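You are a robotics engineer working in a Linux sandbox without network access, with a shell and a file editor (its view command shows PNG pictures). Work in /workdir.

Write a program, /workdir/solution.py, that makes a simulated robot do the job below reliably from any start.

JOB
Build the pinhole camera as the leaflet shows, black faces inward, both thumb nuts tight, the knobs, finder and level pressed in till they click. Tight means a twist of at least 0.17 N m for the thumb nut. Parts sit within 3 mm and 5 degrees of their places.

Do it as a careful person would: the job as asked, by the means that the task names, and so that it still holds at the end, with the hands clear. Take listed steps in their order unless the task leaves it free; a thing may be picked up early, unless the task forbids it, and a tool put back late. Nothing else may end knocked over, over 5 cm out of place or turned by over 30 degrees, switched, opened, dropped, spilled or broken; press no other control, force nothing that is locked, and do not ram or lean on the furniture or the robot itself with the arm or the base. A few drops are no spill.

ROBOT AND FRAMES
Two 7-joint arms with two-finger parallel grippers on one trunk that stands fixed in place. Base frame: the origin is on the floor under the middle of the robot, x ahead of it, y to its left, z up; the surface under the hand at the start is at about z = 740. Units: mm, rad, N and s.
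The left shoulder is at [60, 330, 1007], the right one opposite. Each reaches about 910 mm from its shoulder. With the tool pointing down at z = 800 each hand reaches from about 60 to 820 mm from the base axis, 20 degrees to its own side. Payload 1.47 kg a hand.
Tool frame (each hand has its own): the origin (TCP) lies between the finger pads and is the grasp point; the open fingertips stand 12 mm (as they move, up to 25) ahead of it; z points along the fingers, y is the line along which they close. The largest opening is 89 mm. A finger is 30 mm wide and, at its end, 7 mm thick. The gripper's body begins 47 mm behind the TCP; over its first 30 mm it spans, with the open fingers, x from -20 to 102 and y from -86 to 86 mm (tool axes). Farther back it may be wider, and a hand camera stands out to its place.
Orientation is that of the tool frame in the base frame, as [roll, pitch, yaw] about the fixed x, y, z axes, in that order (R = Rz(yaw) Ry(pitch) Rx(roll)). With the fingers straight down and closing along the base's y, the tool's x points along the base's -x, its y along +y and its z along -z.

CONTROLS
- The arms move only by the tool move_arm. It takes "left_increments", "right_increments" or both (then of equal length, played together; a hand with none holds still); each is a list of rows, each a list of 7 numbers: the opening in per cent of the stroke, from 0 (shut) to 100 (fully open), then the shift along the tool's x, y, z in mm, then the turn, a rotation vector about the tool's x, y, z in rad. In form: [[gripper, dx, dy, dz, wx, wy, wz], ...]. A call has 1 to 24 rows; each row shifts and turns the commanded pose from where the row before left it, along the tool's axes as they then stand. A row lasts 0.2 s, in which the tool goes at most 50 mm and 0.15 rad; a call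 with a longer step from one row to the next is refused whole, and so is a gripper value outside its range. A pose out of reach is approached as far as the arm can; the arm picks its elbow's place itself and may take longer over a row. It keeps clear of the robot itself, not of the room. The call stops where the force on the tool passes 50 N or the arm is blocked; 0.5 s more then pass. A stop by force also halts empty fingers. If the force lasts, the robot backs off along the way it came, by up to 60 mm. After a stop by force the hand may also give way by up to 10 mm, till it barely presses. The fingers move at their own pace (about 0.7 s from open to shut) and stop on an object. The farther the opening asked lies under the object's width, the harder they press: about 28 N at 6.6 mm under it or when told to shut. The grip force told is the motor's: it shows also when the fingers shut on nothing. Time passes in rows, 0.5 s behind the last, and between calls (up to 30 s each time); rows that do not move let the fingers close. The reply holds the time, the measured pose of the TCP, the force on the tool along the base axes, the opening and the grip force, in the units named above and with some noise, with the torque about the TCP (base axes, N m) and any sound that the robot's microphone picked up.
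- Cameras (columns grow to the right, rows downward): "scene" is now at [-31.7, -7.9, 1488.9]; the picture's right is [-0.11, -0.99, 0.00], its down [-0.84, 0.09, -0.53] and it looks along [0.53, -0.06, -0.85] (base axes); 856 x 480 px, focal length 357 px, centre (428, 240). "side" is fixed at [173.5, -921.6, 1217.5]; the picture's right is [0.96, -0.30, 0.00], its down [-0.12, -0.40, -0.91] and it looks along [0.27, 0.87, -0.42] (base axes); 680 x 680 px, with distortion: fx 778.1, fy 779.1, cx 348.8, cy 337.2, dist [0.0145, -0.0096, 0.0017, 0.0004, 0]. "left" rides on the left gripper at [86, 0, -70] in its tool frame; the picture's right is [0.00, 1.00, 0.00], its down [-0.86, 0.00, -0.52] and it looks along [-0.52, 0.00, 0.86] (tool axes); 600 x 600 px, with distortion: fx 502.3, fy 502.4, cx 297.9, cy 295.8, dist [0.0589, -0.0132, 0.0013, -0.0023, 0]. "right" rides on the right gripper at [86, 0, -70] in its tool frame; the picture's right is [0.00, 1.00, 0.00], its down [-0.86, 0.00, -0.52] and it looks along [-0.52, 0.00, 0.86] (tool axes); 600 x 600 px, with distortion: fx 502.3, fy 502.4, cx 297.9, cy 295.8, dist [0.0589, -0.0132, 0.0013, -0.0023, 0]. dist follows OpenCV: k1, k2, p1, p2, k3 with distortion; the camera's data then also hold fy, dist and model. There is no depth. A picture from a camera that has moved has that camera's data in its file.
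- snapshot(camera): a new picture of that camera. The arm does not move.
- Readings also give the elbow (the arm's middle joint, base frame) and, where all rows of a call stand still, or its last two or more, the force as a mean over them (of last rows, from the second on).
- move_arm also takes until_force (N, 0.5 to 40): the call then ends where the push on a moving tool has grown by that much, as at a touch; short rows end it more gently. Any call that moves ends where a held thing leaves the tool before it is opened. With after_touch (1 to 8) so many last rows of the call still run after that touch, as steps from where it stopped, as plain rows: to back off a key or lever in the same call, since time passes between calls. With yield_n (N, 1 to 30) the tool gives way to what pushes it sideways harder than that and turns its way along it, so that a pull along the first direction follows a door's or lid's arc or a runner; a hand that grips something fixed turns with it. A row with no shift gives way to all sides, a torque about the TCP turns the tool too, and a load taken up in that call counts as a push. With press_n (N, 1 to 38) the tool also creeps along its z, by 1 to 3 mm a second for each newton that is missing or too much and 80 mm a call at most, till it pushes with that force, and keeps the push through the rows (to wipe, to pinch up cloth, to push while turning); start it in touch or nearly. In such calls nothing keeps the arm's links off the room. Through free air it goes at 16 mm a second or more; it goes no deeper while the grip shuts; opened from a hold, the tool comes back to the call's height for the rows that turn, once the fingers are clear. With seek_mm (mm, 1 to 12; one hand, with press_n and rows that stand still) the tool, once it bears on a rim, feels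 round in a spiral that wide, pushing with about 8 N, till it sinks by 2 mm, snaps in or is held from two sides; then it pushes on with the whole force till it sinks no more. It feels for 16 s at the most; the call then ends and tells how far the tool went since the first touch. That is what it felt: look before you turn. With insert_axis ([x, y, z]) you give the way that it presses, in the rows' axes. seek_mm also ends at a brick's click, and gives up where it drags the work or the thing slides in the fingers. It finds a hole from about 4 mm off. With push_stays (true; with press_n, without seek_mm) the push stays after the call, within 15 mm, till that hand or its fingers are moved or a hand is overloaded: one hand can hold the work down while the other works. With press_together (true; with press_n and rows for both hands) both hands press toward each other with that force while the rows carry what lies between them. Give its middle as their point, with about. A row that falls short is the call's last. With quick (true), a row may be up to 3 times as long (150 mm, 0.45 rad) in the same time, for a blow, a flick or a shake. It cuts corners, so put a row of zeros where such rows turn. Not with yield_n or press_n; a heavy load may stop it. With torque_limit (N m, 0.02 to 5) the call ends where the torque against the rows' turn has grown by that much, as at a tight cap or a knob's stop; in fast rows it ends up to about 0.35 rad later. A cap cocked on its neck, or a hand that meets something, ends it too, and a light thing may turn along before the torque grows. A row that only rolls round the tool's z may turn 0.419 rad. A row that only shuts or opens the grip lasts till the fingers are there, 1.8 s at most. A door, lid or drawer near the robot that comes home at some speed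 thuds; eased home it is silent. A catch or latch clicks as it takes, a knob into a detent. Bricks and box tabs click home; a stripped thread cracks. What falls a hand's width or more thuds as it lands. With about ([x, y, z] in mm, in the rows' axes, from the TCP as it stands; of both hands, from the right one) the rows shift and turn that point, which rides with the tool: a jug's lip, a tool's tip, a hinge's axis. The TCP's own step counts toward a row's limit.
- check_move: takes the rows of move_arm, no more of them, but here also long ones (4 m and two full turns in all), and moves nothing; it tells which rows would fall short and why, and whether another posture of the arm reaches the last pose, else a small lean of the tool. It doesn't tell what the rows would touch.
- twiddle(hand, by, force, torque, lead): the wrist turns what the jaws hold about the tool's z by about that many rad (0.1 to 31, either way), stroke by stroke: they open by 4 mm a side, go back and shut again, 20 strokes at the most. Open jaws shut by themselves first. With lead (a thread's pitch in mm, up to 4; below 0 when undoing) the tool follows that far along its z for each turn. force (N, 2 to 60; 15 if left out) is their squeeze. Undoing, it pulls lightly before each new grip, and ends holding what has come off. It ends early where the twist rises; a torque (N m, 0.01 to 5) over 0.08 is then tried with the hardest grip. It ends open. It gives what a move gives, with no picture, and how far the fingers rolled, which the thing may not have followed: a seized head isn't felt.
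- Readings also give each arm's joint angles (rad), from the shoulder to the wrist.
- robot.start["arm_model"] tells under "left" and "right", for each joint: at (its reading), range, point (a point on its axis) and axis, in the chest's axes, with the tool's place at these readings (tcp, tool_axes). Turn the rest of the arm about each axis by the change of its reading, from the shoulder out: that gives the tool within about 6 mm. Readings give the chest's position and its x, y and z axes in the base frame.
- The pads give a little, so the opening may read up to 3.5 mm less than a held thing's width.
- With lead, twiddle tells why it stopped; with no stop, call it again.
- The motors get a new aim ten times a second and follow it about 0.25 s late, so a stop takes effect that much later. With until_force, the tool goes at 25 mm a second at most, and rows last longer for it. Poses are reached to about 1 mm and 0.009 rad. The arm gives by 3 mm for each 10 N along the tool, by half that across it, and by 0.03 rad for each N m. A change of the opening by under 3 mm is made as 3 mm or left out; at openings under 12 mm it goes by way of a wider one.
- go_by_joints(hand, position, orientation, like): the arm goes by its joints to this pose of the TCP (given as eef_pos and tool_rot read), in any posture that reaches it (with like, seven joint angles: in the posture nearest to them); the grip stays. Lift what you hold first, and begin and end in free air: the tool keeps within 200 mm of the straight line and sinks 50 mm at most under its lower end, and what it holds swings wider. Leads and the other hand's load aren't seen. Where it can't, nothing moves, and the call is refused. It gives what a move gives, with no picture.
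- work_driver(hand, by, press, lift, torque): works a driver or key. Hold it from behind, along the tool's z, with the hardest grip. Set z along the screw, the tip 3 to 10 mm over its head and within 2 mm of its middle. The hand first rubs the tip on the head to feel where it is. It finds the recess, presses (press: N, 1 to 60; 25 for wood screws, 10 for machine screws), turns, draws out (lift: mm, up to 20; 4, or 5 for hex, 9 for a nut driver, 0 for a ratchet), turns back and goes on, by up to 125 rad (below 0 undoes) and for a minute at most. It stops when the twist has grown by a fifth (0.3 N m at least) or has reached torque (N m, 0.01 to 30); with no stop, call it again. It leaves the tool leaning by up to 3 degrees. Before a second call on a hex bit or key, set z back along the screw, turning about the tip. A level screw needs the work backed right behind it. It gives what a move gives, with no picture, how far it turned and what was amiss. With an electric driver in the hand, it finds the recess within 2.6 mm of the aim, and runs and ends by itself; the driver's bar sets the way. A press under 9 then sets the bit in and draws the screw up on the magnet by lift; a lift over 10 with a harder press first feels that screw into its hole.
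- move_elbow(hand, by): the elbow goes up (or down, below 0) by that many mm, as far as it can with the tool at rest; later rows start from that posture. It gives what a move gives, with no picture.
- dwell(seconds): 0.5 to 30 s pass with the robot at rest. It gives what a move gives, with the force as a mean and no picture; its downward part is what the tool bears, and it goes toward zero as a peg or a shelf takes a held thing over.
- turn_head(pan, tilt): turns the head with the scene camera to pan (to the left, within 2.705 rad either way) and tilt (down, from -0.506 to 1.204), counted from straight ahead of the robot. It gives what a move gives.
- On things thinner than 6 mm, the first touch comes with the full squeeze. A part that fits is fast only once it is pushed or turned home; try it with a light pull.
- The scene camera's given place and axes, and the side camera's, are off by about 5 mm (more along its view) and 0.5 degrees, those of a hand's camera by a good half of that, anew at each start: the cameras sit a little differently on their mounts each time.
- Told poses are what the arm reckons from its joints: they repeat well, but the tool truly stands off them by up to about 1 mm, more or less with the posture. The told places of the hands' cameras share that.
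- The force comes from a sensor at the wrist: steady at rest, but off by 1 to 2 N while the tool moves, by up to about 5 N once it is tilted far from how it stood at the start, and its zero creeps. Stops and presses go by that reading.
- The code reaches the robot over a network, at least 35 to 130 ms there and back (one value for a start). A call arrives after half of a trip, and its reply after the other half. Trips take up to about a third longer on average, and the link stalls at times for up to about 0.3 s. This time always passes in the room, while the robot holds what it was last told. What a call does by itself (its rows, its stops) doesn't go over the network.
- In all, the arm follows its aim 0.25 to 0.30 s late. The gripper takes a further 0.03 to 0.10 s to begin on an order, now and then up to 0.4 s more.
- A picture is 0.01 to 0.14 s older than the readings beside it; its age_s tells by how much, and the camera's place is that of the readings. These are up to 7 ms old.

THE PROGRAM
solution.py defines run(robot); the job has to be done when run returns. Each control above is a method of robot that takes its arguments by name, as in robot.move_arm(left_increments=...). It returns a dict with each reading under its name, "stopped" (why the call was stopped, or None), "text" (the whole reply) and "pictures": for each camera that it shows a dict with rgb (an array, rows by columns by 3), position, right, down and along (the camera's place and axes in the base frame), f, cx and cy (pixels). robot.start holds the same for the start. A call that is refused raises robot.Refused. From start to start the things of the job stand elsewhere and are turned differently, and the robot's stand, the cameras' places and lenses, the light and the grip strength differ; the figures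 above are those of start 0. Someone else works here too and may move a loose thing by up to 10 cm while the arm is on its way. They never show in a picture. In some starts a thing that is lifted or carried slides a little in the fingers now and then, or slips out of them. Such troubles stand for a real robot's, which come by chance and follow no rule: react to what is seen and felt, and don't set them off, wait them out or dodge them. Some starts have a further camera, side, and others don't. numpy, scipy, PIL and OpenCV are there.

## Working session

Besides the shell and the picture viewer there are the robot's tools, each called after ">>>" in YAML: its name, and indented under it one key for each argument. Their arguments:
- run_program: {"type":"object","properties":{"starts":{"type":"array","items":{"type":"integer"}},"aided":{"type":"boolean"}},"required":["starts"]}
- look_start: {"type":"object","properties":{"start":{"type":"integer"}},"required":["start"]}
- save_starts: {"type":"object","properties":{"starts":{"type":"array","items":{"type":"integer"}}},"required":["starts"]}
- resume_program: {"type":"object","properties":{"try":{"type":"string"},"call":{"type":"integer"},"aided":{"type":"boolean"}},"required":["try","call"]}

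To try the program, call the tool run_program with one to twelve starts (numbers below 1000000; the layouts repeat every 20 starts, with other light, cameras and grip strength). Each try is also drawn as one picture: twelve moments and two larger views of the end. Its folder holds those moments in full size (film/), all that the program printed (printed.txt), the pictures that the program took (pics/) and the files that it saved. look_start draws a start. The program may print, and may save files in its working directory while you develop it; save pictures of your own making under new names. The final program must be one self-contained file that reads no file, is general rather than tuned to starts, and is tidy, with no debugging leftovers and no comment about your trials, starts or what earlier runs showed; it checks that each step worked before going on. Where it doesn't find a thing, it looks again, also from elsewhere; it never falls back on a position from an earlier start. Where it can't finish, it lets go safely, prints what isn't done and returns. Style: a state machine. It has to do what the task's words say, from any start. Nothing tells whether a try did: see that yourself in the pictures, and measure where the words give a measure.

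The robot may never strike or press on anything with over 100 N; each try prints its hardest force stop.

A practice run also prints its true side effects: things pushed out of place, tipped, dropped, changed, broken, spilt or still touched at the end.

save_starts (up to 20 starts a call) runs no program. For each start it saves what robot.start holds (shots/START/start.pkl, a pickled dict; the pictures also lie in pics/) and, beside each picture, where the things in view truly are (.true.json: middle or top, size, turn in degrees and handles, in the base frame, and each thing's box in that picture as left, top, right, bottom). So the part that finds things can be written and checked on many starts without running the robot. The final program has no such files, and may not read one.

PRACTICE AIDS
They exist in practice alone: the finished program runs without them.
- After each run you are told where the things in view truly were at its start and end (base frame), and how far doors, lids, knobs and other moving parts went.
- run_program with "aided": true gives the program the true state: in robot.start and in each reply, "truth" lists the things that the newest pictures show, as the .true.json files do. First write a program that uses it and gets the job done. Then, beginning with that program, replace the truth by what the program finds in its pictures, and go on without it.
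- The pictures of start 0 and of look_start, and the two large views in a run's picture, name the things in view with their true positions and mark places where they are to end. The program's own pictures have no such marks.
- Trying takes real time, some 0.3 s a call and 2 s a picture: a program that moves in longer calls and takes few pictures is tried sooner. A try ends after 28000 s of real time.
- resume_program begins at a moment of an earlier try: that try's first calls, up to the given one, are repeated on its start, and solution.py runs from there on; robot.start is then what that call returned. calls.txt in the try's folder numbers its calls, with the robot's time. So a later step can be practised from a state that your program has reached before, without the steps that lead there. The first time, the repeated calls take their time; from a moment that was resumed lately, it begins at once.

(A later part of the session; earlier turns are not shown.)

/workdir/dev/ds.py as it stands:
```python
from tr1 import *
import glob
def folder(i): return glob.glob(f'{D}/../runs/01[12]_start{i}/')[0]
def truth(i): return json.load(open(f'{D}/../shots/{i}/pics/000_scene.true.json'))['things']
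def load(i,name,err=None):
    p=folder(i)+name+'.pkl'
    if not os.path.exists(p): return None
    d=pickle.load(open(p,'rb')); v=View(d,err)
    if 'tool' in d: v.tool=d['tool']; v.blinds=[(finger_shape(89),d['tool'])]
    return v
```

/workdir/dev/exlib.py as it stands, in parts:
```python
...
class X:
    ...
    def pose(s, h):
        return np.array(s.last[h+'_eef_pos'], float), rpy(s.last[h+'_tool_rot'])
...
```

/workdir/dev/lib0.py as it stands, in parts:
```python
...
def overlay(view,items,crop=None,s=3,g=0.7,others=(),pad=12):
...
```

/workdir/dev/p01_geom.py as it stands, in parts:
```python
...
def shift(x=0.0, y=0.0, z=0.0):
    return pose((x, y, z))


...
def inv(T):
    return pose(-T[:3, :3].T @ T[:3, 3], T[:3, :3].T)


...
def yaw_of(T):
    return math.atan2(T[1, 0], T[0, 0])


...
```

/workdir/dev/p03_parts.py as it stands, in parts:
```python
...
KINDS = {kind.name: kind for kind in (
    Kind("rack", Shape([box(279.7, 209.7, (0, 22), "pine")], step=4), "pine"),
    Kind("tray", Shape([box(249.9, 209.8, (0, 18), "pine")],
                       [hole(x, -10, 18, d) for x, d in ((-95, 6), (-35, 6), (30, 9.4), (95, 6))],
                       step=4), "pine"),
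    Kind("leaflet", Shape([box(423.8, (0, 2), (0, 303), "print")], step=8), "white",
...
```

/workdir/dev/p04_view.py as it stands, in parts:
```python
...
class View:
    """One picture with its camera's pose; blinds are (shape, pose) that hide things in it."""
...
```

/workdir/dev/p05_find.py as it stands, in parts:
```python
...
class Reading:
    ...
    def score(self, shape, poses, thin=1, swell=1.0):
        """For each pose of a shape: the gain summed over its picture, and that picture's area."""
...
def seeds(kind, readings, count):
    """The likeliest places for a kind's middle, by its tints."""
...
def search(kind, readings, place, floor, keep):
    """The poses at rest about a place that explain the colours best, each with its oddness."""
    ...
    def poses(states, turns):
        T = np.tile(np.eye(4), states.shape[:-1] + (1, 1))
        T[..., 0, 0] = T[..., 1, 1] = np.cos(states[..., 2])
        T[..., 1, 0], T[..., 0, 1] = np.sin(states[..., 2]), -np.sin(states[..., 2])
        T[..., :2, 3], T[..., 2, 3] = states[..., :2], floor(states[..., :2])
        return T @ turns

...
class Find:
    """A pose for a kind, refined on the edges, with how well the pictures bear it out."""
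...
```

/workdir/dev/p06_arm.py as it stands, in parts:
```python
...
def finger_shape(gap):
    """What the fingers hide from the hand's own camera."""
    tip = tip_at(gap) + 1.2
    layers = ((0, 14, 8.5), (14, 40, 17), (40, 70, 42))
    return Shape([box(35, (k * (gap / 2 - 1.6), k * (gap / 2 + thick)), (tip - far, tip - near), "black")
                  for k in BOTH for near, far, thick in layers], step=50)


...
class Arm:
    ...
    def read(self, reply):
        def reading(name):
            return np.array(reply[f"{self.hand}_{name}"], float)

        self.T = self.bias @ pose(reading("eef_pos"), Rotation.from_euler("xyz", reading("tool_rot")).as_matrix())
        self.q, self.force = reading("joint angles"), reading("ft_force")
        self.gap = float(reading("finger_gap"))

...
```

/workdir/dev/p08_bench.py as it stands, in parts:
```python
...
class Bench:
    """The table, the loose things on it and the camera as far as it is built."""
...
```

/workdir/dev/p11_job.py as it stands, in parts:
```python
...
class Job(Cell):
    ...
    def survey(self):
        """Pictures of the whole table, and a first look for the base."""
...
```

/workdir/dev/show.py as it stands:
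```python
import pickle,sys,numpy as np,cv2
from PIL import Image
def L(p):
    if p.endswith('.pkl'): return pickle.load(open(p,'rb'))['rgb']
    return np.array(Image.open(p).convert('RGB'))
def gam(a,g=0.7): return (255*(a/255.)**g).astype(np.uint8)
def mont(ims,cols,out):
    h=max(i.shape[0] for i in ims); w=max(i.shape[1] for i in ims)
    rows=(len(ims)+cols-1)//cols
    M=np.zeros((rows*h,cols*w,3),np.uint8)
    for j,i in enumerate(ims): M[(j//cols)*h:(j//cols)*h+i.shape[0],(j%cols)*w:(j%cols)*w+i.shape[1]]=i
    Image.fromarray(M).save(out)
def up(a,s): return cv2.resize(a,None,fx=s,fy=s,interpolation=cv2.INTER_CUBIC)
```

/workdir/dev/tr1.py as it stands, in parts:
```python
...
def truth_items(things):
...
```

```bash
cd /workdir/dev; export OMP_NUM_THREADS=1; ls ../runs/016_start5/pics; cat > g7.py <<'E'
from ds import *
import sys
def pic(p):
    d=json.load(open(p[:-4]+'.json')); d['rgb']=L(p); return View(d)
run=sys.argv[1]; ps=sorted(glob.glob(f'../runs/{run}/pics/*.png')); ps=[p for p in ps if '/000_' not in p][:5]
views=[pic(p) for p in ps[:4]]; head=pic(ps[4])
for v in views: v.blinds=[(finger_shape(89),v.T@inv(pose((86,0,-70),Rotation.from_matrix(np.array([[0,1,0],[-.8572,0,-.515],[-.515,0,.8572]]).T).as_matrix())))]
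b=Bench(); b.survey(views,head,('leaflet','tray','rack'))
rs=[b.read(v) for v in views]; k=KINDS['base']
S=seeds(k,rs,6); print(S)
Tt=[Ts[0] for kk,Ts in truth_items(truth(5)) if kk.name=='base'][0]; print(Tt[:3,3],yaw_of(Tt))
f=Find(k,Tt,rs); print('truth',f.merit,f.purity,f.support,f.halo,f.gain)
for p in S:
    for T,odd in search(k,rs,p,b.floor,3):
        f=Find(k,T,rs); print(p,f.T[:3,3],round(yaw_of(f.T),2),np.round([f.merit,f.purity,f.support,f.halo,f.gain],2))
mont([overlay(v,[(k.shape,Tt)],(0,0,600,600),1) for v in views[2:]],2,'../v/a.png')
E
python g7.py 016_start5
```

```text
000_left.json
000_left.png
000_right.json
000_right.png
000_scene.json
000_scene.png
000_side.json
000_side.png
005_left.json
005_left.png
010_right.json
010_right.png
013_left.json
013_left.png
019_right.json
019_right.png
022_scene.json
022_scene.png
[array([439.89, 159.69, 790.25]), array([ 783.7 , -345.52,  790.25]), array([528.5 , 106.6 , 790.25]), array([588.23, 242.61, 790.25]), array([677.64, -79.4 , 790.25]), array([ 573.26, -188.3 ,  790.25])]
[426. 107. 740.] -1.7453292519943295
truth 1.0716159632212745 0.7164868263697021 0.35512913685157244 -1.293161499059793 27275.746052137234
[439.89 159.69 790.25] [433.21 160.88 740.01] -1.74 [    0.55     0.3      0.25    -0.71 10859.77]
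[439.89 159.69 790.25] [434.15 168.35 740.01] 1.41 [   0.48    0.27    0.21   -0.65 9169.92]
[439.89 159.69 790.25] [423.81 154.56 740.  ] 1.78 [   0.18    0.04    0.16   -0.36 1535.3 ]
[ 783.7  -345.52  790.25] [ 868.06 -350.16  740.  ] -2.11 [  -0.02   -0.44    0.42   -0.59 -403.4 ]
[ 783.7  -345.52  790.25] [ 848.69 -335.29  740.  ] 0.87 [   -0.01    -0.31     0.3     -0.45 -1384.58]
[ 783.7  -345.52  790.25] [ 835.6  -347.05  740.  ] 0.34 [   -0.06    -0.26     0.2     -0.77 -2303.07]
[528.5  106.6  790.25] [474.98  93.06 739.99] 2.97 [   -0.04    -0.16     0.12    -0.72 -6569.49]
[528.5  106.6  790.25] [471.58  94.96 740.  ] 0.39 [   -0.08    -0.21     0.13    -0.55 -8531.61]
[528.5  106.6  790.25] [469.72 121.29 740.  ] 2.33 [   -0.11    -0.23     0.13    -0.83 -9479.14]
[588.23 242.61 790.25] [539.42 275.15 740.  ] -0.37 [    -0.55     -0.7       0.16     -0.96 -17374.35]
[588.23 242.61 790.25] [628.47 257.52 740.  ] 0.21 [    -0.6      -0.72      0.11     -0.99 -20243.09]
[588.23 242.61 790.25] [552.88 265.85 740.  ] 2.36 [    -0.61     -0.72      0.11     -0.99 -21926.33]
[677.64 -79.4  790.25] [746.95 -50.96 740.  ] 2.02 [   -0.16    -0.38     0.21    -0.51 -2587.61]
[677.64 -79.4  790.25] [738.93 -80.23 740.  ] 2.56 [   -0.23    -0.41     0.18    -0.7  -5921.73]
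[677.64 -79.4  790.25] [703.31 -59.85 740.  ] -2.82 [   -0.3     -0.48     0.19    -1.38 -9204.47]
[ 573.26 -188.3   790.25] [ 599.69 -188.95  758.  ] -1.65 [    -0.65     -0.86      0.2      -0.78 -26806.09]
[ 573.26 -188.3   790.25] [ 606.15 -185.23  758.  ] 1.7 [    -0.64     -0.84      0.2      -1.02 -26965.72]
[ 573.26 -188.3   790.25] [ 554.9  -223.31  758.  ] -2.49 [    -0.78     -0.91      0.13     -0.93 -27716.43]
```

View /workdir/v/a.png

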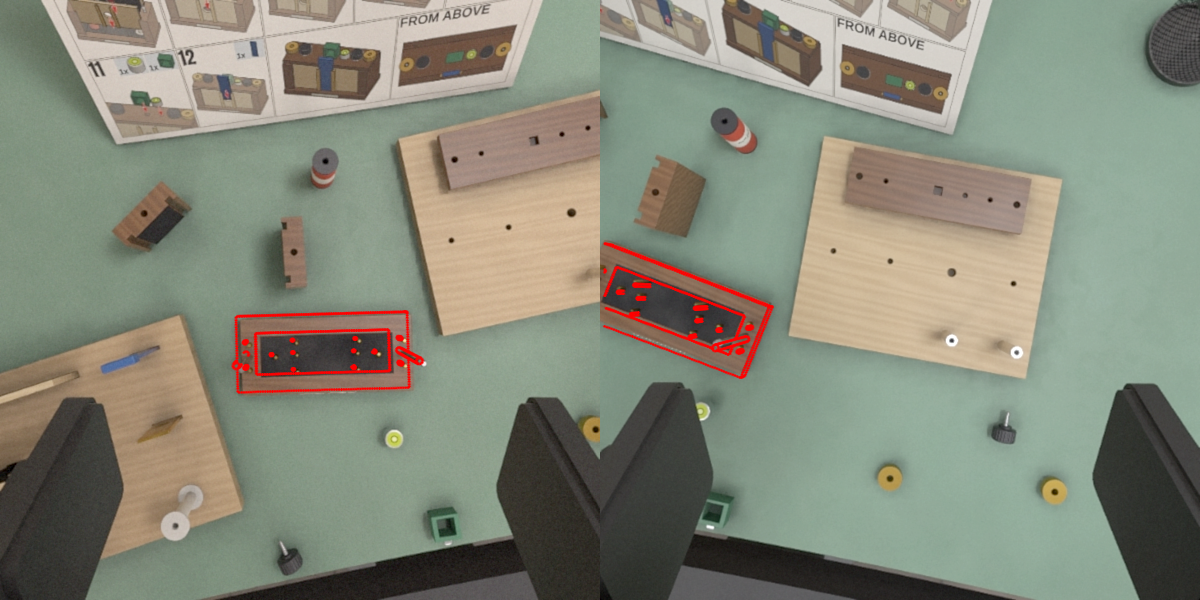

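```bash
cd /workdir/dev; export OMP_NUM_THREADS=1; cat >> g7.py <<'E'
for thin in (5,3,1):
    print(thin,[[int(r.score(k.shape,np.array([shift(0.17*d,d)@Tt]),thin)[0,0]) for r in rs] for d in (-20,0,10,20,30,40,53,65)])
E
python g7.py 016_start5 | tail -3
```

```text
5 [[4921, 0, 6785, 5878], [6211, 0, 9481, 11499], [5751, 0, 8872, 9932], [3393, 0, 6337, 7112], [5119, 0, 6654, 6572], [4342, 0, 4303, 7053], [3771, 0, 3301, 5705], [1755, 0, 1080, 5760]]
3 [[6431, 0, 7307, 6462], [6676, 0, 11059, 11117], [4516, 0, 8157, 9564], [4536, 0, 6403, 7629], [3688, 0, 4868, 6834], [3020, 0, 3696, 5560], [2497, 0, 1868, 5650], [2674, 0, 1692, 4529]]
1 [[5839, 0, 7045, 5815], [6484, 0, 10369, 10581], [5459, 0, 8175, 9480], [4409, 0, 6156, 7837], [3912, 0, 4719, 6901], [3556, 0, 3466, 6197], [2641, 0, 2345, 5831], [1748, 0, 1244, 4998]]
```

```bash
cd /workdir/dev; export OMP_NUM_THREADS=1; cat >> g7.py <<'E'
import lib0
_t=total_score
def ts(shape,poses,readings,thin=1,swell=1.0):
    r=_t(shape,poses,readings,thin,swell); j=r[0].argmax(); print(thin,len(poses),poses[j][:3,3],round(yaw_of(poses[j]),2),r[0].reshape(-1,7)[j//7].astype(int)); return r
lib0.total_score=ts
search(k,rs,S[0],b.floor,3)
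E
python g7.py 016_start5 | tail -14
```

```text
5 112 [440.04 159.65 740.  ] -1.82 [  1274 -18880   1378  -1092  -4325   4731   9963]
5 84 [440.04 159.65 740.  ] -1.82 [  9963 -14945   4111   4851  -6677   7589   5354]
5 63 [440.04 159.65 740.  ] -1.82 [  9963 -11415   4121   6456    -50   8073   5574]
5 42 [440.04 159.65 740.  ] -1.82 [ 9963 -4713  4260  7672  1429  7873  4762]
3 28 [440.04 159.65 740.  ] -1.82 [ 7765 -5868  6124  3955  3053  6620  4720]
3 21 [439.74 171.39 740.  ] 1.43 [ 6843 -1216  6053  3482  6380  8055  7130]
3 21 [433.86 171.39 740.  ] 1.43 [8055 -468 5814 4224 9358 3115 8380]
3 21 [434.15 159.66 740.  ] -1.77 [ 8188  6968  5472 10411  2660  8926  4739]
3 21 [434.15 159.66 740.  ] -1.77 [10411  7790  8600 10377  5086 10287  8608]
1 21 [434.15 156.76 740.  ] -1.77 [10443  9520  8978 10634  7250 10728  8766]
1 21 [434.15 156.76 740.  ] -1.75 [10728  9448 10514 11077  8772 10808  9638]
1 21 [434.15 158.57 740.  ] -1.75 [11077  9263 11309 10685 10247 10919 11276]
1 21 [434.15 158.57 740.  ] -1.75 [11309 10160 10893 11193 10482 11228 10748]
1 21 [434.15 158.57 740.  ] -1.74 [11309 10806 10635 11589 10918 11382 10991]
```

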